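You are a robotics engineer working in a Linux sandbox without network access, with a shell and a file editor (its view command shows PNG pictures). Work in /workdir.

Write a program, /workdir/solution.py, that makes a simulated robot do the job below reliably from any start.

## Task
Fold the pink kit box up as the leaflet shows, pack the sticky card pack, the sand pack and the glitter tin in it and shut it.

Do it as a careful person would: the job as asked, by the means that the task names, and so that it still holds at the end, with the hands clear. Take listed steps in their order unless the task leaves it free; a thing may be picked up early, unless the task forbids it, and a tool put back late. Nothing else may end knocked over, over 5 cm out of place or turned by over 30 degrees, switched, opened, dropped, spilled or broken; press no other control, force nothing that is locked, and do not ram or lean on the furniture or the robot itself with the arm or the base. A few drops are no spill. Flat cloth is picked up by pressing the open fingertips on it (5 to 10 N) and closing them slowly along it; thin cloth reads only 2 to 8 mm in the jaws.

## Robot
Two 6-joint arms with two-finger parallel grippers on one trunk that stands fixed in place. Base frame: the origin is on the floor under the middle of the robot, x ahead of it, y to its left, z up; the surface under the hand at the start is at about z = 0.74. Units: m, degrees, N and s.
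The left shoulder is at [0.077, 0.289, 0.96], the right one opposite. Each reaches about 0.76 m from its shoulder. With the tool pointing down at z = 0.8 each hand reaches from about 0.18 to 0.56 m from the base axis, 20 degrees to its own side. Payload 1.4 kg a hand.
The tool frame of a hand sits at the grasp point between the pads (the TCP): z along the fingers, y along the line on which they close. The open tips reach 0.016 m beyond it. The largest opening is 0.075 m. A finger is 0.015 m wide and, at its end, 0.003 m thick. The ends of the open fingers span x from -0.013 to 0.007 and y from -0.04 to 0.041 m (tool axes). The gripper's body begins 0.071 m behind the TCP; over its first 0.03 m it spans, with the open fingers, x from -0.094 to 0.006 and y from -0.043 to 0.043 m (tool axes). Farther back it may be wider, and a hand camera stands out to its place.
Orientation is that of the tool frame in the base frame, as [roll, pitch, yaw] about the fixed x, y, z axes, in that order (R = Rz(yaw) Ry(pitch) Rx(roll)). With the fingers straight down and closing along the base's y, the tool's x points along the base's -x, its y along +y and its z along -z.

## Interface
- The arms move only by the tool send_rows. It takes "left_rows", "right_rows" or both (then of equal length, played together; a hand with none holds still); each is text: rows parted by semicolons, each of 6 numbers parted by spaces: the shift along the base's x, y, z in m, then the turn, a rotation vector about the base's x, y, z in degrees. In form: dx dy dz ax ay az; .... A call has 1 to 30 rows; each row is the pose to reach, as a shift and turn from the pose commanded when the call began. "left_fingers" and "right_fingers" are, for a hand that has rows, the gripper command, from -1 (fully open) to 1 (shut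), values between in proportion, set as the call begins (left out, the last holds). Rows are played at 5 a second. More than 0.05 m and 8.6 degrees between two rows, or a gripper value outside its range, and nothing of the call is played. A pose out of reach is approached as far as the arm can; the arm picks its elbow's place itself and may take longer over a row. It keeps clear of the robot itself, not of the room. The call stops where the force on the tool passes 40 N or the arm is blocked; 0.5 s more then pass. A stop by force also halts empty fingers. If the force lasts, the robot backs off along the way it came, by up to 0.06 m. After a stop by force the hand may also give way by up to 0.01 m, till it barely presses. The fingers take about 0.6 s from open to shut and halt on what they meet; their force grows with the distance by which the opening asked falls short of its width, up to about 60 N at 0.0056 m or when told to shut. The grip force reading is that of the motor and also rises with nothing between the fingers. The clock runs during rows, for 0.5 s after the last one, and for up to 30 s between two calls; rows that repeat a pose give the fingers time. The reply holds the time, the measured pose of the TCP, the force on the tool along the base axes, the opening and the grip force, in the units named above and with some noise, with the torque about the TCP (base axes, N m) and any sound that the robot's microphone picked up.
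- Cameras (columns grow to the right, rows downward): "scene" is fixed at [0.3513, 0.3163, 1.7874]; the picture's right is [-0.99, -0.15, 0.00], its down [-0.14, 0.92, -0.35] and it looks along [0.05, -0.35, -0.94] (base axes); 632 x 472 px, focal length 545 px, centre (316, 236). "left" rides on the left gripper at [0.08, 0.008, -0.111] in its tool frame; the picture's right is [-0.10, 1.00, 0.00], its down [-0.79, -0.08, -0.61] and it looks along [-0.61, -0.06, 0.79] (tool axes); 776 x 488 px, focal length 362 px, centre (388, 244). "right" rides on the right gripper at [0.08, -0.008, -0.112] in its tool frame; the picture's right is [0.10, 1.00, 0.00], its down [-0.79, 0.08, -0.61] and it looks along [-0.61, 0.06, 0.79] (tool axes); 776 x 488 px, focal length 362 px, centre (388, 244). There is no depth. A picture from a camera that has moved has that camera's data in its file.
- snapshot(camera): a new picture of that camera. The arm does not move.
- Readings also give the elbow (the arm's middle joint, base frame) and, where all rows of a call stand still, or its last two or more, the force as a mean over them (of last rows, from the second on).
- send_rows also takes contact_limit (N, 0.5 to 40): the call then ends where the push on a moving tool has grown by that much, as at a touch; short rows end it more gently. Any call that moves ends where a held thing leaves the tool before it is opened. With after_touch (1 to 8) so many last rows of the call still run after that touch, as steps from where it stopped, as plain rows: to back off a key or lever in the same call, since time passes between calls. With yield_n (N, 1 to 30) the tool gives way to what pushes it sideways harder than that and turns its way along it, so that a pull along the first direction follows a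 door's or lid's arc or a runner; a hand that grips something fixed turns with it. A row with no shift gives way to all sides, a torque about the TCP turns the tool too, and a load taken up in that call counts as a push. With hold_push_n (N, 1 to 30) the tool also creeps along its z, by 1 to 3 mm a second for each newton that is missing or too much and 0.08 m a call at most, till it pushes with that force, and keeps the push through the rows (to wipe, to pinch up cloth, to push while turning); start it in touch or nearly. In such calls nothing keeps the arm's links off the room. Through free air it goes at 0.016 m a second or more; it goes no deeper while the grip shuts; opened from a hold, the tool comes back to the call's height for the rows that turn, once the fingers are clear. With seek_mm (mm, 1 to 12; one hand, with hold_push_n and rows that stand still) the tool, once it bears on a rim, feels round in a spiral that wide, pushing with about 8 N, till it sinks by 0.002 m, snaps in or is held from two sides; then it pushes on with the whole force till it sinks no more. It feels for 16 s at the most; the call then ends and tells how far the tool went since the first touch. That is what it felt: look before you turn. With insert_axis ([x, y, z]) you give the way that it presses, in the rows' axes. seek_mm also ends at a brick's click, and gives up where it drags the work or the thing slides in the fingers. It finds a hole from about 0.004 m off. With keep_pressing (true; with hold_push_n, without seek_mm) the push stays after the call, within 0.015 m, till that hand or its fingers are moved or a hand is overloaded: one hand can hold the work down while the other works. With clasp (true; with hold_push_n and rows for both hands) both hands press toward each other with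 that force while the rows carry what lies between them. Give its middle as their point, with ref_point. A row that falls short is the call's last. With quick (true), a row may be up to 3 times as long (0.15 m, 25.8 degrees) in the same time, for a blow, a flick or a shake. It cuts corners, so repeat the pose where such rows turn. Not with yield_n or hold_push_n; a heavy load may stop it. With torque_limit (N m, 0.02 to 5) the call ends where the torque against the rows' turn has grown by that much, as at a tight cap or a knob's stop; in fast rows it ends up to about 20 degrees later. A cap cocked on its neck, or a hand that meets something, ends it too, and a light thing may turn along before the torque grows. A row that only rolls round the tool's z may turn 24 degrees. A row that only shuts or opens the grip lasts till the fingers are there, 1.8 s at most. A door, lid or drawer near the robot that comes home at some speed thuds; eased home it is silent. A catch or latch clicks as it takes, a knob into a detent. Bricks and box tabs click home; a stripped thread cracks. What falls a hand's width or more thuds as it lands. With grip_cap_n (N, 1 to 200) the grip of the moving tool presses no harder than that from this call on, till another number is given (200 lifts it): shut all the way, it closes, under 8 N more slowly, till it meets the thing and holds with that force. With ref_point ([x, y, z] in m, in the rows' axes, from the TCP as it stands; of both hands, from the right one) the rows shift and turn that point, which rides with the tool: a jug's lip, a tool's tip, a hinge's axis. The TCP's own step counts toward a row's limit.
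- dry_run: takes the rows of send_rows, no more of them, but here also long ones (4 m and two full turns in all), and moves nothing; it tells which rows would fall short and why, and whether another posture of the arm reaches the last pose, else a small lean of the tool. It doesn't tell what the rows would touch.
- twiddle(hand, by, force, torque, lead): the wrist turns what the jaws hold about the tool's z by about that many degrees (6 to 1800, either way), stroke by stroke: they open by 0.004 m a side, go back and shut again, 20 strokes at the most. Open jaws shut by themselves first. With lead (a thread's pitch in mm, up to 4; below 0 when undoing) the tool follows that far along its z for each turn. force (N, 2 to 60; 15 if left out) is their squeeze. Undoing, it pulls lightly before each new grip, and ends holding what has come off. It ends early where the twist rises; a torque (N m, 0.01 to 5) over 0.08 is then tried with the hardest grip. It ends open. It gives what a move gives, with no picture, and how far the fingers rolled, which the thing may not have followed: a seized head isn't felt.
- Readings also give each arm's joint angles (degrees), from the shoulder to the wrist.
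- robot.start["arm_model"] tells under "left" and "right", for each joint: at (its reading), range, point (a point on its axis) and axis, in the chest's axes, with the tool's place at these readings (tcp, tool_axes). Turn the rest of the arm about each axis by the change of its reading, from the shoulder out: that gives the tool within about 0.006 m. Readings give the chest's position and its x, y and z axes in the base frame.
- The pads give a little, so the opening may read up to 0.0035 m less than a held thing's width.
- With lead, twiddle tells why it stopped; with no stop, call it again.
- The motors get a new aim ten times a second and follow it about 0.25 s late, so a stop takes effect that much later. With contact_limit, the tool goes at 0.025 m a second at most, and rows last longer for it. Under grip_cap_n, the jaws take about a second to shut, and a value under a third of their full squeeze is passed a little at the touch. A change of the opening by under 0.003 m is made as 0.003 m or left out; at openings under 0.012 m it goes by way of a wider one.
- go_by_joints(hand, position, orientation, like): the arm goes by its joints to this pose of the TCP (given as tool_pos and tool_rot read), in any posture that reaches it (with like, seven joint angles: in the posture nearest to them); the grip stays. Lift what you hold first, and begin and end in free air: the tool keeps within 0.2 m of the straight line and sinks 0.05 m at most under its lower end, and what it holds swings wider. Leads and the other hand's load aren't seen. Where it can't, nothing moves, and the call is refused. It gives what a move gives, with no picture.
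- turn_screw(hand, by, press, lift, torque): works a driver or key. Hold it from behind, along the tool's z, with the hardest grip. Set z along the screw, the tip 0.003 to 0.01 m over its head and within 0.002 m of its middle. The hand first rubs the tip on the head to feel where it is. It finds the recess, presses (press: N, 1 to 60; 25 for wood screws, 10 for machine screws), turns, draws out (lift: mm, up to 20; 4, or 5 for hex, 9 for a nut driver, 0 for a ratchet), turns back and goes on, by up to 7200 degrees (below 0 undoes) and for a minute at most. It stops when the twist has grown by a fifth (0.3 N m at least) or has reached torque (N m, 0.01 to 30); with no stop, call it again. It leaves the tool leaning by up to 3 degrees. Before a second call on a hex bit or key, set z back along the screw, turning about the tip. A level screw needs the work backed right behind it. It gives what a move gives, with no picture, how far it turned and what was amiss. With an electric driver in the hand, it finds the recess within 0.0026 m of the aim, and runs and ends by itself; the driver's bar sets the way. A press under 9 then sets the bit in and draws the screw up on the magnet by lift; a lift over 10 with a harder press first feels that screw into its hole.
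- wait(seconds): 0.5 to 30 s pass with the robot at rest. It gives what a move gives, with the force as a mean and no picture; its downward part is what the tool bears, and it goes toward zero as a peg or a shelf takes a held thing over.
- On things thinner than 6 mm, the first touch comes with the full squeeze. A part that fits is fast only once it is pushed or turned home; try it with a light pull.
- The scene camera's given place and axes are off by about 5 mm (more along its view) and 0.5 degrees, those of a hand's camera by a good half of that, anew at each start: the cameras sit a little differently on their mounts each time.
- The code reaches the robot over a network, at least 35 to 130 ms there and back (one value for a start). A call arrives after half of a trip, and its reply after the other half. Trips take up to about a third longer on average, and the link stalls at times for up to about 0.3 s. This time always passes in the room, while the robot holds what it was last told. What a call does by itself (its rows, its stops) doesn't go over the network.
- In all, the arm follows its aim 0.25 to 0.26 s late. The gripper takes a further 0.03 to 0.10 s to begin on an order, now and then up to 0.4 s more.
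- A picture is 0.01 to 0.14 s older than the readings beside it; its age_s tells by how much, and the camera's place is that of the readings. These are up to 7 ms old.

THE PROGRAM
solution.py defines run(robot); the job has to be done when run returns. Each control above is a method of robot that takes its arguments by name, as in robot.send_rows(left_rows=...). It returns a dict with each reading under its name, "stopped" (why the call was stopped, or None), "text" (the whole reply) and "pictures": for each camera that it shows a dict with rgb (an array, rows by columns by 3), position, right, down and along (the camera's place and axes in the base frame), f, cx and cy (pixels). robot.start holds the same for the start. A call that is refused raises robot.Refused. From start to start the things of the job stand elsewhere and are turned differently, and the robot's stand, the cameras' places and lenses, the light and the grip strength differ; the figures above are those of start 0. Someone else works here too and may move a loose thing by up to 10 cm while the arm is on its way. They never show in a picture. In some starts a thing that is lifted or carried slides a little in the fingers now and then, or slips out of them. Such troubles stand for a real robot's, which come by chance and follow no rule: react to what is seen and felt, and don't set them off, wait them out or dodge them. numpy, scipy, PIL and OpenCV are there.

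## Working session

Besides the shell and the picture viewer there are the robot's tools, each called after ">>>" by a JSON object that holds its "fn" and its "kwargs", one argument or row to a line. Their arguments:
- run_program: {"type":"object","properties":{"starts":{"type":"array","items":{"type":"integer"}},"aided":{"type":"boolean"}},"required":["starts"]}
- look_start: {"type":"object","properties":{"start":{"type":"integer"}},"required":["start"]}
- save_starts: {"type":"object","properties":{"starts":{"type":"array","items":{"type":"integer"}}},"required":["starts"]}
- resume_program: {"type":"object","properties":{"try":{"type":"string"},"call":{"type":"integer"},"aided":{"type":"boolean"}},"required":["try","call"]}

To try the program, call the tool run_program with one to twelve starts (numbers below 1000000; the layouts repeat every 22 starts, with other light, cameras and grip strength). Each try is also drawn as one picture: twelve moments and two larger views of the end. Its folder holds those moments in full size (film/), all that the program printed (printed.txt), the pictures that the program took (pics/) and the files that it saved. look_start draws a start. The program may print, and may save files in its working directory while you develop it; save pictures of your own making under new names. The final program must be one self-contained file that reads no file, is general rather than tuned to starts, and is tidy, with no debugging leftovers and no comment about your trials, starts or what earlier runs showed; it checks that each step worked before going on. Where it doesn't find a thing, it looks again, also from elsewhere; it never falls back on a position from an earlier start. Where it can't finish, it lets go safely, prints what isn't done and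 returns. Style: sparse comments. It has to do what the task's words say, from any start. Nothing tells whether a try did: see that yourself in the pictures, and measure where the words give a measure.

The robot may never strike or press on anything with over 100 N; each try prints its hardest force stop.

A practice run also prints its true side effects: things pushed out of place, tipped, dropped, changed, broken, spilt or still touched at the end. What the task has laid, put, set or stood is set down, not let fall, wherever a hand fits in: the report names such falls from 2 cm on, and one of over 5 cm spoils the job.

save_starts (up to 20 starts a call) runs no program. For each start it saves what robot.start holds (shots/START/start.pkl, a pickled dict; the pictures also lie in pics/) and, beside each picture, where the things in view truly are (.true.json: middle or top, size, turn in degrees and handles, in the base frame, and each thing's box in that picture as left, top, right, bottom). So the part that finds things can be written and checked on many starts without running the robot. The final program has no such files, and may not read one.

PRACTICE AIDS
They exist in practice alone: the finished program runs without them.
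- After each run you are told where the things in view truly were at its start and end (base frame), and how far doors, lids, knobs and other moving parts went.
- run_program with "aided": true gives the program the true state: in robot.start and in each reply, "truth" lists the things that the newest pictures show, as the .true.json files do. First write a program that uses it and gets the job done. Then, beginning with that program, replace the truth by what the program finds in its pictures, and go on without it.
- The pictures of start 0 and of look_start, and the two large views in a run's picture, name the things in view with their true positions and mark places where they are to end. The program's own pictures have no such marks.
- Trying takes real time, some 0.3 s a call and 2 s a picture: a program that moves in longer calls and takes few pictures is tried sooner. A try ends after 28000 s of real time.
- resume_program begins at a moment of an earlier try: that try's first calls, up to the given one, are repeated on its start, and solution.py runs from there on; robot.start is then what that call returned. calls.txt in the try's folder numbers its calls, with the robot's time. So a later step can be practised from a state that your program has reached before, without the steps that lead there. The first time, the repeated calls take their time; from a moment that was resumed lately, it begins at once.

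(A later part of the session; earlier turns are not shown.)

```bash
cd /workdir && ls runs | tail -3 && cat solution.py
```

```text
031_start1
032_start1
033_start1
import sys
sys.path.insert(0,'/workdir')
from steps import *
def run(robot):
    b,L,R=begin(robot,35,'s0');snap(b,'scene');box=truebox(b)
    hold(b,box,R,(93,0),(1,0),tilt=30,press=17);st(b,box,R,'hold')
    lever(b,box,L,R,-1,peak=26)
    first_side(b,box,L,R,-1)
    box=carry(b,box,L,Box.lying(.43,.055,-120),lambda bx:on_side(bx,-1,88));overfold(b,box,L,-1,88);release(b,box,L);box=truebox(b)
    a=on_side(box,1,33,y=5,lean=22,r=24);g=26
    low=Aim(box.at((76.5+27,5,3)),a.R,tip=pad(np.sign(-a.R[2,1]),g)) if 0 else Aim(box.at((76.5+27,5,3)),a.R,point=pad(np.sign(-a.R[2,1]),g))
    out=low.moved(box.R@X*.03)
    L.move(lifted(out,90),grip=g);L.move(lifted(out,4));L.settle();L.move(low,step=.01);st(b,box,L,'low');L.move(a,grip=0,step=.005);L.grip(0);st(b,box,L,'grip')
    overfold(b,box,L,1,33)
    L.move(on_side(box,1,88,lean=25))
    box=carry(b,box,L,Box.lying(.40,-.0,180),lambda bx:on_side(bx,1,88,lean=25));release(b,box,L);box=truebox(b)
    take(b,box,L,on_side(box,-1,88,y=-45,lean=30),go=False);L.move(on_side(box,-1,88,y=-45,lean=30,force=-UP*8))
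    R.go(lifted(ear_push(box,1,1,0),70))
    ear(b,box,R,-1,1);ear(b,box,R,1,1)
    L.move(L.aim.moved());release(b,box,L);L.move(lifted(ear_push(box,-1,-1,0),70));box=truebox(b)
    take(b,box,R,on_side(box,1,88,y=45,lean=-30),go=False);R.move(on_side(box,1,88,y=45,lean=-30,force=-UP*8))
    ear(b,box,L,1,-1,155);ear(b,box,L,-1,-1,158)
```

```bash
cd /workdir && ls -la && wc -l *.py && cat core.py
```

```text
total 104
drwxr-xr-x  8 agent agent  4096 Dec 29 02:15 .
drwxr-xr-x 22 root  root   4096 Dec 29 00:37 ..
drwxr-xr-x  2 agent agent  4096 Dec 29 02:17 __pycache__
-rw-r--r--  1 agent agent  3498 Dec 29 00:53 blank.py
-rw-r--r--  1 agent agent 11477 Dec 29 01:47 core.py
-rw-r--r--  1 agent agent  3022 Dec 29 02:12 dev.py
-rw-r--r--  1 agent agent  9304 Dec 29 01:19 dev_old.py
-rw-r--r--  1 agent agent  1478 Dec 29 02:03 feas.py
-rw-r--r--  1 agent agent   780 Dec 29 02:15 film.py
-rw-r--r--  1 agent agent  2529 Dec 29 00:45 kin.py
-rw-r--r--  1 agent agent  3740 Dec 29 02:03 model.py
-rwxr-xr-x  1 agent agent   264 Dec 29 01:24 o.sh
drwxr-xr-x  2 agent agent  4096 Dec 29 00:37 pics
-rw-r--r--  1 agent agent   984 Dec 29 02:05 poses.py
drwxr-xr-x 35 agent agent  4096 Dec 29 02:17 runs
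drwxr-xr-x 24 agent agent  4096 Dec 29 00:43 shots
-rw-r--r--  1 agent agent  1410 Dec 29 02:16 solution.py
drwxr-xr-x  3 agent agent  4096 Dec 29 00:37 start0
-rw-r--r--  1 agent agent  5625 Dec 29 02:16 steps.py
drwxr-xr-x  3 agent agent  4096 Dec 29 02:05 tmp
-rw-r--r--  1 agent agent   799 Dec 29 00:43 tools_m.py
   48 blank.py
  296 core.py
   49 dev.py
  172 dev_old.py
   28 feas.py
   10 film.py
   53 kin.py
   82 model.py
   17 poses.py
   22 solution.py
   79 steps.py
   14 tools_m.py
  870 total
import numpy as np
from scipy.spatial.transform import Rotation as Rot

TABLE = 0.74
SIDE = {'left': 1, 'right': -1}
OTHER = {'left': 'right', 'right': 'left'}
LIMITS = np.array([[-148, 173], [-88, 118], [2, 175], [-88, 88], [2, 178], [-118, 118.]])
STIFFNESS = np.array([4.4, 7.1, 4.4, .39, .33, .18])
FRICTION = np.array([.08, .24, .14, .45, .55, .62])
FLEX = np.array([.01, .028, .01, .44, .43, .1])
FLANGE = np.array([[0, 0, 1.], [0, 1, 0], [-1, 0, 0]])
DOWN = np.diag([-1., 1, -1])
TIP = np.array([.0015, 0, .014])
ZERO = np.zeros(3)
# Arm errors: joint offsets, base shift, base tilt, link lengths, sag, camera shift, camera turn.
ERROR_MEAN = np.r_[0, .65, -.1, 0, 0, 0, 0, 0, -3.3, 0, -1, -1.7, -1.4, -.5, 0, .28, .05, .44, .43, 0, np.zeros(6)]
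ERROR_SD = np.r_[1, .5, .5, 2, 2, 2.5, 10, 6, 3, .15, .2, .8, .8, .6, .01, .1, .1, .15, .15, .05, [2.7] * 3, [.25] * 3]


class Failed(Exception):
    pass


def sin(a):
    return np.sin(np.radians(a))


def cos(a):
    return np.cos(np.radians(a))


def atan2(y, x):
    return np.degrees(np.arctan2(y, x))


def wrap(a):
    return (a + 180) % 360 - 180


def unit(v):
    return np.asarray(v, float) / np.linalg.norm(v)


def rot_x(a):
    return np.array([[1., 0, 0], [0, cos(a), -sin(a)], [0, sin(a), cos(a)]])


def rot_y(a):
    return np.array([[cos(a), 0, sin(a)], [0, 1., 0], [-sin(a), 0, cos(a)]])


def rot_z(a):
    return np.array([[cos(a), -sin(a), 0], [sin(a), cos(a), 0], [0, 0, 1.]])


def turn(v):
    return Rot.from_rotvec(np.radians(v)).as_matrix()


def turn_of(R):
    return np.degrees(Rot.from_matrix(R).as_rotvec())


def frame(z, x):
    """Tool axes with the fingers along z and the camera side towards x."""
    z = unit(z)
    x = unit(x - np.dot(x, z) * z)
    return np.c_[x, np.cross(z, x), z]


def arm_base(hand):
    return np.array([.06, .3 * SIDE[hand], .96])


def chain(hand, q, link=ZERO):
    """Joint points, joint axes and the tool's pose."""
    s, base = SIDE[hand], arm_base(hand)
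    R0 = rot_z(-s * q[0])
    shoulder = base + R0 @ [.02, 0, 0]
    R1 = R0 @ rot_y(q[1])
    elbow = shoulder + R1 @ [0, 0, .264 + link[0]]
    R2 = R1 @ rot_y(q[2] - 90)
    fore = elbow + R2 @ [.245 + link[1], 0, .06 + .24 * link[1]]
    R3 = R2 @ rot_y(q[3])
    wrist = fore + R3 @ [.074 + link[2], 0, 0]
    R4 = R3 @ rot_z(s * (q[4] - 90))
    R5 = R4 @ rot_x(-s * q[5])
    points = np.array([base, shoulder, elbow, fore, wrist, wrist])
    axes = np.array([[0, 0, -s], R0[:, 1], R0[:, 1], R0[:, 1], s * R3[:, 2], -s * R4[:, 0]])
    return points, axes, wrist + R5 @ [.1663, 0, -.044], R5 @ FLANGE


def inverse(hand, p, R):
    s = SIDE[hand]
    w = p - .1663 * R[:, 2] - .044 * R[:, 0] - arm_base(hand)
    yaw = atan2(w[1], w[0])
    z = rot_z(-yaw) @ R[:, 2]
    pitch, swing = atan2(-z[2], z[0]), np.degrees(np.arcsin(np.clip(z[1], -1, 1)))
    M = (rot_z(yaw) @ rot_y(pitch) @ rot_z(swing)).T @ R @ FLANGE.T
    r, u = np.hypot(w[0], w[1]) - .02 - .074 * cos(pitch), w[2] + .074 * sin(pitch)
    upper, fore = .264, np.hypot(.245, .06)
    c = (r * r + u * u - upper ** 2 - fore ** 2) / (2 * upper * fore)
    if abs(c) > 1:
        return None
    bend = np.degrees(np.arccos(c))
    shoulder = atan2(r, u) - atan2(fore * sin(bend), upper + fore * c)
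    elbow = bend + atan2(.06, .245)
    return np.array([-s * yaw, shoulder, elbow, pitch - shoulder - elbow + 90, 90 + s * swing,
                     -s * atan2(M[2, 1], M[1, 1])])


def margin(hand, p, R):
    q = inverse(hand, p, R)
    return -99 if q is None else min(np.min(q - LIMITS[:, 0]), np.min(LIMITS[:, 1] - q), q[2] - 20)


def levers(hand, q, point):
    """Joint torques for each newton at a point of the tool."""
    points, axes, p, R = chain(hand, q)
    return np.cross(axes, p + R @ point - points)


def gravity(hand, q):
    P, A, p, R = chain(hand, q)
    masses = [(1.47, (P[1] + P[2]) / 2), (.98, (P[2] + P[3]) / 2),
              (.47, P[3] + (P[4] - P[3]) * .676 + SIDE[hand] * A[4] * .03),
              (.4, P[4] + R[:, 2] * .01), (.7, p - R @ [.035, 0, .09])]
    torque = np.zeros(6)
    for j, (mass, centre) in enumerate(masses, 2):
        d = centre - P[:j]
        torque[:j] -= 9.81 * mass * (A[:j, 0] * d[:, 1] - A[:j, 1] * d[:, 0])
    return torque / [1, 10, 5, 1, 1, 1]


def true_pose(hand, q, error):
    p, R = chain(hand, q + error[:6] + error[14:20] * gravity(hand, q), error[11:14] / 1000)[2:]
    tilt = turn([error[9], error[10], 0])
    return arm_base(hand) + tilt @ (p - arm_base(hand)) + error[6:9] / 1000, tilt @ R


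def camera_pose(hand, q, error):
    s = SIDE[hand]
    p, R = true_pose(hand, q, error)
    mount = frame([-.6088, -.0596 * s, .791], np.array([-.0974 * s, .9952, 0]))
    return p + R @ (np.array([.0803, .0078 * s, -.1119]) + error[20:23] / 1000), R @ turn(error[23:26]) @ mount


class Aim:
    """A pose of a point of the tool, and the force and torque that it is to exert there."""

    def __init__(self, p, R, force=ZERO, point=TIP, torque=ZERO):
        self.p, self.R, self.point = np.array(p, float), R, np.array(point, float)
        self.force, self.torque = np.array(force, float), np.array(torque, float)

    def tcp(self):
        return self.p - self.R @ self.point

    def moved(self, shift=ZERO, force=ZERO):
        return Aim(self.p + shift, self.R, force, self.point)

    def towards(self, end, step):
        p = self.tcp() + self.R @ end.point
        v = turn_of(end.R @ self.R.T)
        n = max(np.linalg.norm(end.p - p) / step, np.linalg.norm(end.tcp() - self.tcp()) / .04,
                np.linalg.norm(v) / 6.5, np.linalg.norm(end.force - self.force) / 5)
        n = max(1, int(np.ceil(n - 1e-3)))
        return [Aim(p + (end.p - p) * t, turn(v * t) @ self.R, self.force + (end.force - self.force) * t, end.point,
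                    self.torque + (end.torque - self.torque) * t) for t in np.arange(1, n + 1) / n]


class Arm:
    def __init__(self, bot, hand):
        self.bot, self.hand = bot, hand
        self.error, self.cov = ERROR_MEAN.copy(), np.diag(ERROR_SD ** 2)
        self.resume()

    def resume(self):
        self.command = self.reading()
        self.wanted, self.lead = self.joints(), np.zeros(6)
        self.aim = Aim(*true_pose(self.hand, self.wanted, self.error), point=ZERO)

    def reading(self):
        last = self.bot.last
        return (np.array(last[self.hand + '_tool_pos']),
                Rot.from_euler('xyz', last[self.hand + '_tool_rot'], degrees=True).as_matrix())

    def joints(self):
        coarse = np.delete(self.bot.last[self.hand + '_joint angles'], 2)
        fine = inverse(self.hand, *self.reading())
        return fine if fine is not None and abs(fine - coarse).max() < 1 else coarse

    def gap(self):
        return self.bot.last[self.hand + '_finger_gap'] * 1000

    def force(self):
        """The force that the tool exerts, from how far the joints trail their command."""
        q, commanded = self.joints(), inverse(self.hand, *self.command)
        if commanded is None:
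            return ZERO
        A = levers(self.hand, q, self.aim.point) / (STIFFNESS * FRICTION)[:, None]
        return np.linalg.lstsq(A, (commanded - q - self.lead) / FRICTION, rcond=None)[0]

    def pose(self, point=None):
        q = self.joints()
        q = q - FLEX * (levers(self.hand, q, self.aim.point) @ self.force())
        p, R = true_pose(self.hand, q, self.error)
        return p + R @ (self.aim.point if point is None else point), R

    def solve(self, aim):
        p, R = aim.tcp(), aim.R
        for _ in range(3):
            q = inverse(self.hand, p, R)
            if q is None:
                raise Failed('a pose is out of reach')
            at, axes = true_pose(self.hand, q, self.error)
            p, R = p + aim.tcp() - at, aim.R @ axes.T @ R
        return q

    def loaded(self, q, aim):
        torque = levers(self.hand, q, aim.point) @ aim.force + chain(self.hand, q)[1] @ aim.torque
        return chain(self.hand, q + self.lead + torque * (1 / STIFFNESS + FLEX))[2:]

    def plan(self, aims, step):
        """Commanded poses that lead the joints by their friction and by the load."""
        poses = []
        for end in aims:
            for self.aim in self.aim.towards(end, step):
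                q = self.solve(self.aim)
                self.lead = np.clip(self.lead + 2 * (q - self.wanted), -FRICTION, FRICTION)
                self.wanted = q
                poses.append(self.loaded(q, self.aim))
        return poses

    def move(self, *aims, step=.04, grip=None, **options):
        return self.bot.play({self: self.plan(aims, step)}, {self: grip}, **options)

    def settle(self, rounds=2, within=.0007):
        bias = np.zeros(6)
        for k in range(rounds):
            miss = self.wanted - self.joints()
            if np.linalg.norm(np.radians(miss) @ levers(self.hand, self.wanted, self.aim.point)) < within:
                break
            off = abs(miss) > .3 * FRICTION
            same = off & (self.lead * miss > .9 * FRICTION * abs(miss))
            bias += np.clip(miss, -FRICTION, FRICTION) * same
            self.lead = np.where(off, FRICTION * np.sign(miss), self.lead)
            self.bot.play({self: [self.loaded(self.wanted + bias, self.aim)]})

    def grip(self, gap, **options):
        self.bot.play({self: [self.command] * 3}, {self: gap}, **options)

    def go(self, aim):
        q = self.solve(aim)
        p, R = chain(self.hand, q)[2:]
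        self.command, self.aim, self.wanted, self.lead = (p, R), aim, q, np.zeros(6)
        self.bot.last = self.bot.robot.go_by_joints(
            hand=self.hand, position=p.tolist(), orientation=Rot.from_matrix(R).as_euler('xyz', degrees=True).tolist())


class Bot:
    def __init__(self, robot):
        self.robot, self.last = robot, robot.start
        if 'left_tool_pos' not in self.last:
            self.last = robot.wait(seconds=.5)
        self.arms = {hand: Arm(self, hand) for hand in SIDE}

    def play(self, paths, grips=None, **options):
        """Sends commanded poses as rows; returns whether all were played."""
        paths = {arm: self.divided([arm.command] + path) for arm, path in paths.items()}
        count = max(map(len, paths.values()))
        for k in range(0, count, 30):
            call = dict(options)
            for arm, path in paths.items():
                part = (path + path[-1:] * (count - len(path)))[k:k + 30]
                p0, R0 = arm.command
                call[arm.hand + '_rows'] = '; '.join(
                    '%.5f %.5f %.5f %.3f %.3f %.3f' % (*(p - p0), *turn_of(R @ R0.T)) for p, R in part)
                if (grips or {}).get(arm) is not None:
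                    call[arm.hand + '_fingers'] = float(np.clip(1 - grips[arm] / 37.5, -1, 1))
                arm.command = part[-1]
            self.last = self.robot.send_rows(**call)
            if self.last['stopped'] or 'short by' in self.last['text']:
                print('STOP', self.last['stopped'], [l for l in self.last['text'].split('\n') if 'short' in l])
                for arm in paths:
                    arm.resume()
                return False
        return True

    @staticmethod
    def divided(poses):
        out = []
        for (p0, R0), (p1, R1) in zip(poses, poses[1:]):
            v = turn_of(R1 @ R0.T)
            n = int(max(np.linalg.norm(p1 - p0) / .048, np.linalg.norm(v) / 8.3)) + 1
            out += [(p0 + (p1 - p0) * k / n, turn(v * k / n) @ R0) for k in range(1, n + 1)]
        return out
```

```bash
cd /workdir && cat model.py poses.py feas.py dev.py
```

```text
from core import *

# The blank, in mm: x across, y from the front wall to the lid, z from the middle of the card.
CARD = 2.4
UP = np.array([0, 0, 1.])
HAND = {-1: 'left ', 1: 'right '}


def mirrored(half):
    return half + [(-x, y) for x, y in half[::-1]]


def blank():
    """For each panel: its parent, a point on its crease, the way that it extends, and its outline."""
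    panels = {
        'base': (None, (0, 0), (0, 1), mirrored([(76.5, -69), (76.5, 69)])),
        'front wall': ('base', (0, -69), (0, -1), mirrored([(77.5, -114), (77.5, -69)])),
        'wall top': ('front wall', (0, -114), (0, -1), mirrored([(73.5, -121), (73.5, -114)])),
        'inner wall': ('wall top', (0, -121), (0, -1),
                       mirrored([(22, -163.4), (25, -166.4), (57, -166.4), (60, -163.4), (70.6, -163.4), (73.5, -121)])),
        'back wall': ('base', (0, 69), (0, 1), mirrored([(76.5, 69), (76.5, 114)])),
        'lid': ('back wall', (0, 114), (0, 1), mirrored([(72.2, 114), (72.2, 242)])),
        'lid flap': ('lid', (0, 242), (0, 1), mirrored([(66.8, 242), (55.4, 277.8)]))}
    for s, name in HAND.items():
        for panel, parent, crease, way, outline in (
                ('side', 'base', (76.5, 0), (1, 0), [(76.5, -66), (121.1, -66), (121.1, 66), (76.5, 66)]),
                ('front ear', name + 'side', (100, -66), (0, -1),
                 [(79.5, -66), (79.5, -124.1), (109.2, -124.1), (119.3, -103.8), (119.3, -66)]),
                ('back ear', name + 'side', (100, 66), (0, 1),
                 [(119.3, 66), (119.3, 97.8), (109.2, 117.6), (79.5, 117.6), (79.5, 66)]),
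                ('lid wing', 'lid', (72.2, 178), (1, 0),
                 [(72.2, 119), (78, 120.6), (85.8, 125.3), (93.8, 134.1), (101.7, 146.2), (108.7, 160.3),
                  (108.7, 220.3), (72.2, 234.5)])):
            panels[name + panel] = (parent, (s * crease[0], crease[1]), (s * way[0], way[1]),
                                    [(s * x, y) for x, y in outline[::s]])
    return {name: (parent, np.r_[crease, 0.], np.r_[way, 0.], np.c_[outline, np.zeros(len(outline))])
            for name, (parent, crease, way, outline) in panels.items()}


PANELS = blank()


class Box:
    """The pose of the box and the angles of its creases."""

    def __init__(self, centre, R, angles=None):
        self.centre, self.R = np.array(centre, float), R
        self.angles = dict(dict.fromkeys(PANELS, 0.), **(angles or {}))

    @staticmethod
    def lying(x, y, yaw, angles=None):
        return Box([x, y, TABLE + CARD / 2000], rot_z(yaw), angles)

    def yaw(self):
        return atan2(self.R[1, 0], self.R[0, 0])

    def bent(self, angles):
        return Box(self.centre, self.R, dict(self.angles, **angles))

    def tipped(self, panel, angle):
        """The box turned up about the crease of a panel that stays where it is."""
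        crease, way = PANELS[panel][1:3]
        R = self.R @ turn(np.cross(UP, way) * angle)
        return Box(self.centre + (self.R - R) @ crease / 1000, R, dict(self.angles, **{panel: self.angles[panel] + angle}))

    def place(self, panel):
        parent, crease, way, _ = PANELS[panel]
        if parent is None:
            return self.centre, self.R
        p, R = self.place(parent)
        folded = R @ turn(np.cross(way, UP) * self.angles[panel])
        return p + (R - folded) @ crease / 1000, folded

    def at(self, point, panel='base'):
        p, R = self.place(panel)
        return p + np.asarray(point, float) @ R.T / 1000

    def local(self, p):
        return (p - self.centre) @ self.R * 1000

    def aim(self, point, axes, panel='base', force=ZERO, tip=TIP):
        return Aim(self.at(point, panel), self.place(panel)[1] @ axes, self.R @ np.array(force, float), tip)
from model import *
X,Y=np.eye(3)[:2]
def on_side(box,s,a=None,y=0,lean=20,r=22,force=ZERO):
    """fingers astride side s, pointing towards +y by lean"""
    n=HAND[s]+'side';box=box if a is None else box.bent({n:a})
    return box.aim((s*(76.5+r),y,0),frame([-s*cos(lean),sin(lean),0],-Y*np.sign(lean)),n,force)
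def ear_push(box,s,e,a,lean=42,r=40,off=5):
    """e=-1 front, +1 back"""
    n=HAND[s]+('front ear' if e<0 else 'back ear');p=box.bent({n:a}).at((s*(76.5+21),e*(66+r),-off),n)
    return Aim(p,box.R@frame([0,-e*sin(lean),-cos(lean)],e*Y))
def hook(box,phi,gap=None,tilt=None,xs=1,fw=90,r=35,x=0):
    b=box.bent({'front wall':fw,'wall top':phi/2,'inner wall':phi/2})
    I=box.local(b.at((x,-121-r,-1.2),'inner wall'));O=np.array([x,-70.2,22])
    t=np.clip(atan2(*(I-O)[:0:-1]),0,60) if tilt is None else tilt
    g=(I[1]-O[1])/cos(t) if gap is None else gap
    R=frame([0,sin(t),-cos(t)],X*xs)
    return box.aim(I,R,tip=TIP+[0,np.sign(R[1,1]+R[2,1])*g/2000,0]),g,t
from model import *
np.set_printoptions(precision=2,suppress=True,linewidth=200)
def ring(c,r,ax):
    a=np.arange(8)*45;u=np.eye(3)[(ax+1)%3];v=np.eye(3)[(ax+2)%3]
    return [np.array(c)+r*(cos(t)*u+sin(t)*v) for t in a]
def handpts(g,hand):
    P=[]
    for s in (1,-1):
        P+=[(7,s*(g/2+11),-22),(7,s*(g/2+24),-52),(7,s*(g/2+24),-70),(-60,s*(g/2+10),-55),(-94,s*43,-71),(6,s*43,-71),(-94,s*43,-101),(6,s*43,-101)]
    P+=ring((-44,0,-101),30,2)+ring((-44,0,-150),32,2)+ring((-44,0,-195),35,2)
    y=8*SIDE[hand]
    P+=[(x,y+dy,z) for x,z in [(64,-124),(97,-99),(111,-117),(78,-142)] for dy in (-22,22)]+[(20,0,-128),(45,0,-128)]
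    return np.array(P,float)/1000
def body(hand,a,g=0):
    p,R=a.tcp(),a.R;q=inverse(hand,p,R);H=p+handpts(g,hand)@R.T
    if q is None: return H,np.zeros((1,3))+9
    P=chain(hand,q)[0];t=np.linspace(0,1,7)[:,None]
    return H,np.vstack([P[2]+(P[3]-P[2])*t,P[4]])
def check(hand,a,g=0):
    H,A=body(hand,a,g);m=margin(hand,a.tcp(),a.R)
    table=min(H[:,2].min()-TABLE,A[:,2].min()-.04-TABLE)*1000
    plate=min(np.max(np.c_[H[:,0]-.16,H[:,2]-.90],1).min(),np.max(np.c_[A[:,0]-.16,A[:,2]-.90],1).min()-.04)*1000
    return m,table,plate
def apart(a,b,ga=0,gb=0):
    from scipy.spatial.distance import cdist
    H1,A1=body('left',a,ga);H2,A2=body('right',b,gb)
    return min(cdist(H1,H2).min()-.01,cdist(H1,A2).min()-.04,cdist(A1,H2).min()-.04,cdist(A1,A2).min()-.08)*1000
def worst(L): return np.array([check(*x) for x in L]).min(0)
import pickle,sys,cv2,hashlib,os
from poses import *
np.set_printoptions(precision=1,suppress=True,linewidth=200)
def quiet(): sys.stdout=open('out.txt','w',buffering=1)
def truth(b): return {t['name'].replace('pink kit box ',''):t for t in b.last.get('truth',[])}
def truebox(b):
    T=truth(b);t=T['pink kit box'];A=[(0,0)];W=[t['centre'][:2]]
    for n in ('back wall','front wall','left side','right side'):
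        if n in T: A.append(PANELS[n][1][:2]);W.append(T[n]['pivot'][:2])
    A=np.array(A)/1000;W=np.array(W);yaw=t['yaw']
    return Box.lying(*(W-A@rot_z(yaw)[:2,:2].T).mean(0),yaw,{n:T[n]['now'] for n in PANELS if 'now' in T.get(n,{})})
def ang(b): return ' '.join('%s=%.0f'%(''.join(w[0] for w in n.split()),t['now']) for n,t in sorted(truth(b).items()) if abs(t.get('now',0))>1.5)
def now(b,n): return truth(b).get(n,{}).get('now',np.nan)
def st(b,box,arm=None,m=''):
    t=truth(b).get('pink kit box');s=''
    if t: s='box %s %.0f %g'%(box.local(np.array(t['centre'])).round().astype(int),wrap(t['yaw']-box.yaw()),t['tilt'])
    if arm: s='e%s F%s g%.1f '%((box.R.T@(arm.pose()[0]-arm.aim.p)*1000).round().astype(int),(box.R.T@arm.force()).round().astype(int),arm.gap())+s
    snd=[l for l in b.last['text'].split('\n') if 'sound' in l or 'click' in l or 'heard' in l]
    print('#%d'%getattr(b.robot,'n',0),m,s,ang(b),*snd)
def snap(b,c):
    r=b.robot.snapshot(camera=c)
    if r.get('truth'): b.last=dict(b.last,truth=r['truth'])
    return r['pictures'][c]
def home(a): a.go(Aim([.25,.5*SIDE[a.hand],.98],DOWN,point=ZERO))
def pad(sign,gap=75): return TIP+[0,sign*gap/2000,0]
def key(r): return hashlib.md5(str((r['time'],list(r['left_tool_pos']),list(r['right_tool_pos']))).encode()).hexdigest()[:12]
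class Tap:
    def __init__(s,robot,b,n=0): s.robot=robot;s.b=b;s.Refused=robot.Refused;s.start=robot.start;s.n=n
    def __getattr__(s,name):
        def call(**kw):
            r=getattr(s.robot,name)(**kw);s.n+=1
            if 'left_tool_pos' in r and name!='dry_run':
                pickle.dump(({h:{k:v for k,v in a.__dict__.items() if k!='bot'} for h,a in s.b.arms.items()},s.b.memo,s.n),open('/workdir/tmp/st/%d_%s.pkl'%(s.n,key(r)),'wb'))
            return r
        return call
def begin(robot,call,name=None):
    quiet();b=Bot(robot);b.memo={}
    if name:
        d=pickle.load(open('/workdir/tmp/%s.pkl'%name,'rb'))
        for h,a in b.arms.items(): a.error=d['x'][h];a.cov=d['P'][h];a.resume();a.command=d['cmd'][h]
    else:
        import glob
        C=[pickle.load(open(f,'rb')) for f in sorted(glob.glob('/workdir/tmp/st/%d_*.pkl'%call),key=os.path.getmtime)[::-1]]
        d,b.memo,call=min(C,key=lambda c:round(sum(np.linalg.norm(c[0][h]['command'][0]-robot.start[h+'_tool_pos']) for h in SIDE)/.03))
        for h,a in b.arms.items(): a.__dict__.update(d[h])
    b.robot=Tap(robot,b,call);return b,b.arms['left'],b.arms['right']
def wait(b,t): b.last=b.robot.wait(seconds=t)
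def back(a,mm): return a.moved(-a.R[:,2]*mm/1000)
def lifted(a,mm): return a.moved(UP*mm/1000)
```

```bash
cd /workdir && cat steps.py solution.py
```

```text
from dev import *
def land(b,box,arm,at,R,pt=TIP,gap=None,high=60,go=True):
    at=np.array(at,float);A=lambda v,f=ZERO:box.aim(v,R,force=f,tip=pt)
    (arm.go if go else arm.move)(A(at+UP*high));arm.move(A(at+UP*5),grip=gap);arm.settle()
    arm.move(A(at-UP*3.5),step=.003)
    for i in range(3):
        p=box.local(arm.pose()[0])
        if p[2]-box.local(arm.aim.p)[2]>1.6: break
        arm.move(arm.aim.moved(-UP*.002))
    return np.array([at[0],at[1],p[2]+.3])
def hold(b,box,arm,at,away,tilt=30,press=22,gap=75,high=70):
    away=np.array([*away,0.]);R=frame(-away*sin(tilt)-UP*cos(tilt),away)
    p=land(b,box,arm,[*at,1.2],R,gap=gap,high=high);arm.move(box.aim(p,R,force=-UP*press));return arm.aim
def against(b,arm,holder,aims,step=.04,share=.6,grip=None):
    rows=[];hrows=[];base=holder.aim
    for end in aims:
        for a in arm.aim.towards(end,step):
            rows+=arm.plan([a],1)[-1:];f=-a.force*share;f[2]=base.force[2]
            hrows+=holder.plan([base.moved(force=f)],1)[-1:]
    return b.play({arm:rows,holder:hrows},{arm:grip})
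def drag(b,box,arm,goal,at=(0,0),x=(0,-1,0),press=9,tilt=0):
    x=np.array(x,float);R=frame(-x*sin(tilt)-UP*cos(tilt),x);p=land(b,box,arm,[*at,1.2],R,gap=75)
    a0=box.aim(p,R,force=-UP*press);a1=goal.aim(p,R,force=-UP*press);d=a1.p-a0.p;t=wrap(goal.yaw()-box.yaw())
    n=np.hypot(np.linalg.norm(d),np.radians(t)*.04);f=d/n*.6*press;tq=UP*np.radians(t)*.04/n*.6*press*.04
    arm.move(a0,Aim(a0.p,a0.R,a0.force+f,torque=tq),Aim(a1.p,a1.R,a1.force+f,torque=tq),step=.012);st(b,goal,arm,'dragged')
    arm.move(a1.moved(),a1.moved(UP*.07))
def lever(b,box,arm,holder,s,peak=22,push=8):
    out=s*X;T=lambda t:frame(-out*sin(t)-UP*cos(t),-Y);R=T(8);pt=pad(np.sign(R[:,1]@out));length=197.5
    A=lambda v,f=ZERO,t=8:box.aim(v,T(t),force=f,tip=pt);edge=out*121.1-UP*1.2
    z=land(b,box,arm,edge+out*7,R,pt,75)[2];edge[2]=z
    arm.move(A(edge+out*7-UP*.3),A(edge-out*8-UP*.3),step=.003);e=box.local(arm.pose()[0]);st(b,box,arm,'z %.1f touch %s'%(z,e));e[2]=z
    arm.aim=A(e,-out*3);arm.wanted=arm.solve(arm.aim)
    def at(a,n=push):
        along=out*cos(a)+UP*sin(a);normal=UP*cos(a)-out*sin(a)
        return A(e+(along-out)*length,-along*n+normal*min(1,a/20),np.interp(a,[12,peak],[8,4]))
    against(b,arm,holder,[at(0)],share=.4)
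    path=np.r_[np.cumsum([2,2,3,4,5]),np.arange(24,np.radians(peak)*length,8),np.radians(peak)*length]/length*57.3
    against(b,arm,holder,map(at,path),share=.4);wait(b,2);st(b,box,arm,'peak')
    against(b,arm,holder,[at(12),at(10,0).moved(),A(e+out*20+UP*35)],step=.015,share=.4);st(b,box,arm,'off')
def first_side(b,box,W,H,s,tilt=33):
    A=HAND[-s]+'side';B=HAND[s]+'side'
    def under(a,r,t=40):
        R=frame([-s*sin(t),0,-cos(t)],-Y)
        return box.aim(np.array([-s*76.5,0,0])+np.array([s*cos(a),0,sin(a)])*r,R,tip=pad(np.sign(R[0,1]*s)))
    W.move(under(8,222),under(1,215),under(1,182),step=.02);st(b,box,W,'under')
    W.move(*[under(a,178) for a in (10,20,tilt-3)],step=.02);st(b,box,W,tilt)
    up=box.tipped(A,tilt);W.move(on_side(up,s,12,lean=10),step=.012,grip=0);wait(b,1.5);st(b,box,W,'grip')
    H.move(H.aim.moved(),back(H.aim,70));home(H);st(b,box,W,'free')
    W.move(*[on_side(box.tipped(A,tilt*(1-t)),s,12+76*t) for t in np.linspace(0,1,6)[1:]],step=.02);st(b,box,W,'down')
def overfold(b,box,W,s,a0,peak=150):
    W.move(*[on_side(box,s,a,force=-UP*3) for a in np.linspace(a0,peak,8)]);wait(b,3);st(b,box,W,'peak')
    W.move(*[on_side(box,s,a) for a in np.linspace(peak,88,5)])
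def release(b,box,W,gap=25):
    W.grip(gap);W.move(back(W.aim,60));st(b,box,W,'released')
def take(b,box,arm,aim,go=True,gap=30):
    arm.move(*([] if go else [lifted(back(aim,35),25)]),back(aim,35),grip=gap) if not go else (arm.go(lifted(back(aim,35),25)),arm.move(back(aim,35),grip=gap));arm.move(aim,step=.02);arm.settle();arm.grip(0);st(b,box,arm,'taken')
def pry1(b,box,arm,s,peak=45,press=16,squeeze=12,lean=0,xs=-1,y=0):
    out=s*X;G=58
    def A(t,z=0,f=0,gap=G):
        R=turn(np.cross(out,UP)*t)@frame([0,sin(lean),-cos(lean)],Y*xs)
        return box.aim(out*71+Y*y+UP*(1.2+z),R,force=-UP*f,tip=pad(-np.sign(R[:,1]@out),gap+3))
    arm.go(A(-3.5,60));arm.move(A(-3.5,6),grip=G);arm.settle();arm.move(A(-3.5,-3),step=.003);st(b,box,arm,'down')
    z=box.local(arm.pose()[0])[2]-1.2
    arm.move(A(-3.5,z,press));st(b,box,arm,'press %.1f'%z)
    arm.move(A(-3.5,z,press,48.6),grip=0,grip_cap_n=squeeze);arm.grip(0);st(b,box,arm,'squeeze %s'%b.last[arm.hand+'_gripper_force'])
    for t0,t1 in ((0,10),(15,25),(30,peak)):
        arm.move(*[A(t,z,press,48.6) for t in np.arange(t0,t1+1,2.5)]);st(b,box,arm,'%d %s'%(t1,b.last[arm.hand+'_gripper_force']))
    wait(b,2);arm.move(A(25,z,press,48.6));st(b,box,arm,'back');arm.move(A(25,z,4,60),grip=60,grip_cap_n=200);arm.move(A(10,60));st(b,box,arm,'off')
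def between(a,b,t):
    return Box.lying(*(a.centre+(b.centre-a.centre)*t)[:2],a.yaw()+wrap(b.yaw()-a.yaw())*t,a.angles)
def carry(b,box,arm,goal,pose):
    n=int(max(abs(wrap(goal.yaw()-box.yaw()))/6,np.linalg.norm(goal.centre-box.centre)/.02))+1
    arm.move(*[lifted(pose(between(box,goal,t)),4) for t in np.linspace(0,1,n+1)],pose(goal));arm.settle();st(b,goal,arm,'carried');return goal
def ear(b,box,arm,s,e,peak=162,a0=-11):
    P=lambda a,**k:ear_push(box,s,e,a,**k)
    arm.move(lifted(P(a0,off=14),50),grip=0);arm.move(P(a0,off=14))
    arm.move(*[P(a) for a in np.arange(a0,90,10)],P(90));st(b,box,arm,90)
    arm.move(*[P(a) for a in np.arange(100,peak,10)],P(peak));wait(b,2.5);st(b,box,arm,peak)
    arm.move(*[P(a) for a in (135,115,95,75)],lifted(P(75),50));st(b,box,arm,'ear done')
import sys
sys.path.insert(0,'/workdir')
from steps import *
def run(robot):
    b,L,R=begin(robot,35,'s0');snap(b,'scene');box=truebox(b)
    hold(b,box,R,(93,0),(1,0),tilt=30,press=17);st(b,box,R,'hold')
    lever(b,box,L,R,-1,peak=26)
    first_side(b,box,L,R,-1)
    box=carry(b,box,L,Box.lying(.43,.055,-120),lambda bx:on_side(bx,-1,88));overfold(b,box,L,-1,88);release(b,box,L);box=truebox(b)
    a=on_side(box,1,33,y=5,lean=22,r=24);g=26
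    low=Aim(box.at((76.5+27,5,3)),a.R,tip=pad(np.sign(-a.R[2,1]),g)) if 0 else Aim(box.at((76.5+27,5,3)),a.R,point=pad(np.sign(-a.R[2,1]),g))
    out=low.moved(box.R@X*.03)
    L.move(lifted(out,90),grip=g);L.move(lifted(out,4));L.settle();L.move(low,step=.01);st(b,box,L,'low');L.move(a,grip=0,step=.005);L.grip(0);st(b,box,L,'grip')
    overfold(b,box,L,1,33)
    L.move(on_side(box,1,88,lean=25))
    box=carry(b,box,L,Box.lying(.40,-.0,180),lambda bx:on_side(bx,1,88,lean=25));release(b,box,L);box=truebox(b)
    take(b,box,L,on_side(box,-1,88,y=-45,lean=30),go=False);L.move(on_side(box,-1,88,y=-45,lean=30,force=-UP*8))
    R.go(lifted(ear_push(box,1,1,0),70))
    ear(b,box,R,-1,1);ear(b,box,R,1,1)
    L.move(L.aim.moved());release(b,box,L);L.move(lifted(ear_push(box,-1,-1,0),70));box=truebox(b)
    take(b,box,R,on_side(box,1,88,y=45,lean=-30),go=False);R.move(on_side(box,1,88,y=45,lean=-30,force=-UP*8))
    ear(b,box,L,1,-1,155);ear(b,box,L,-1,-1,158)
```

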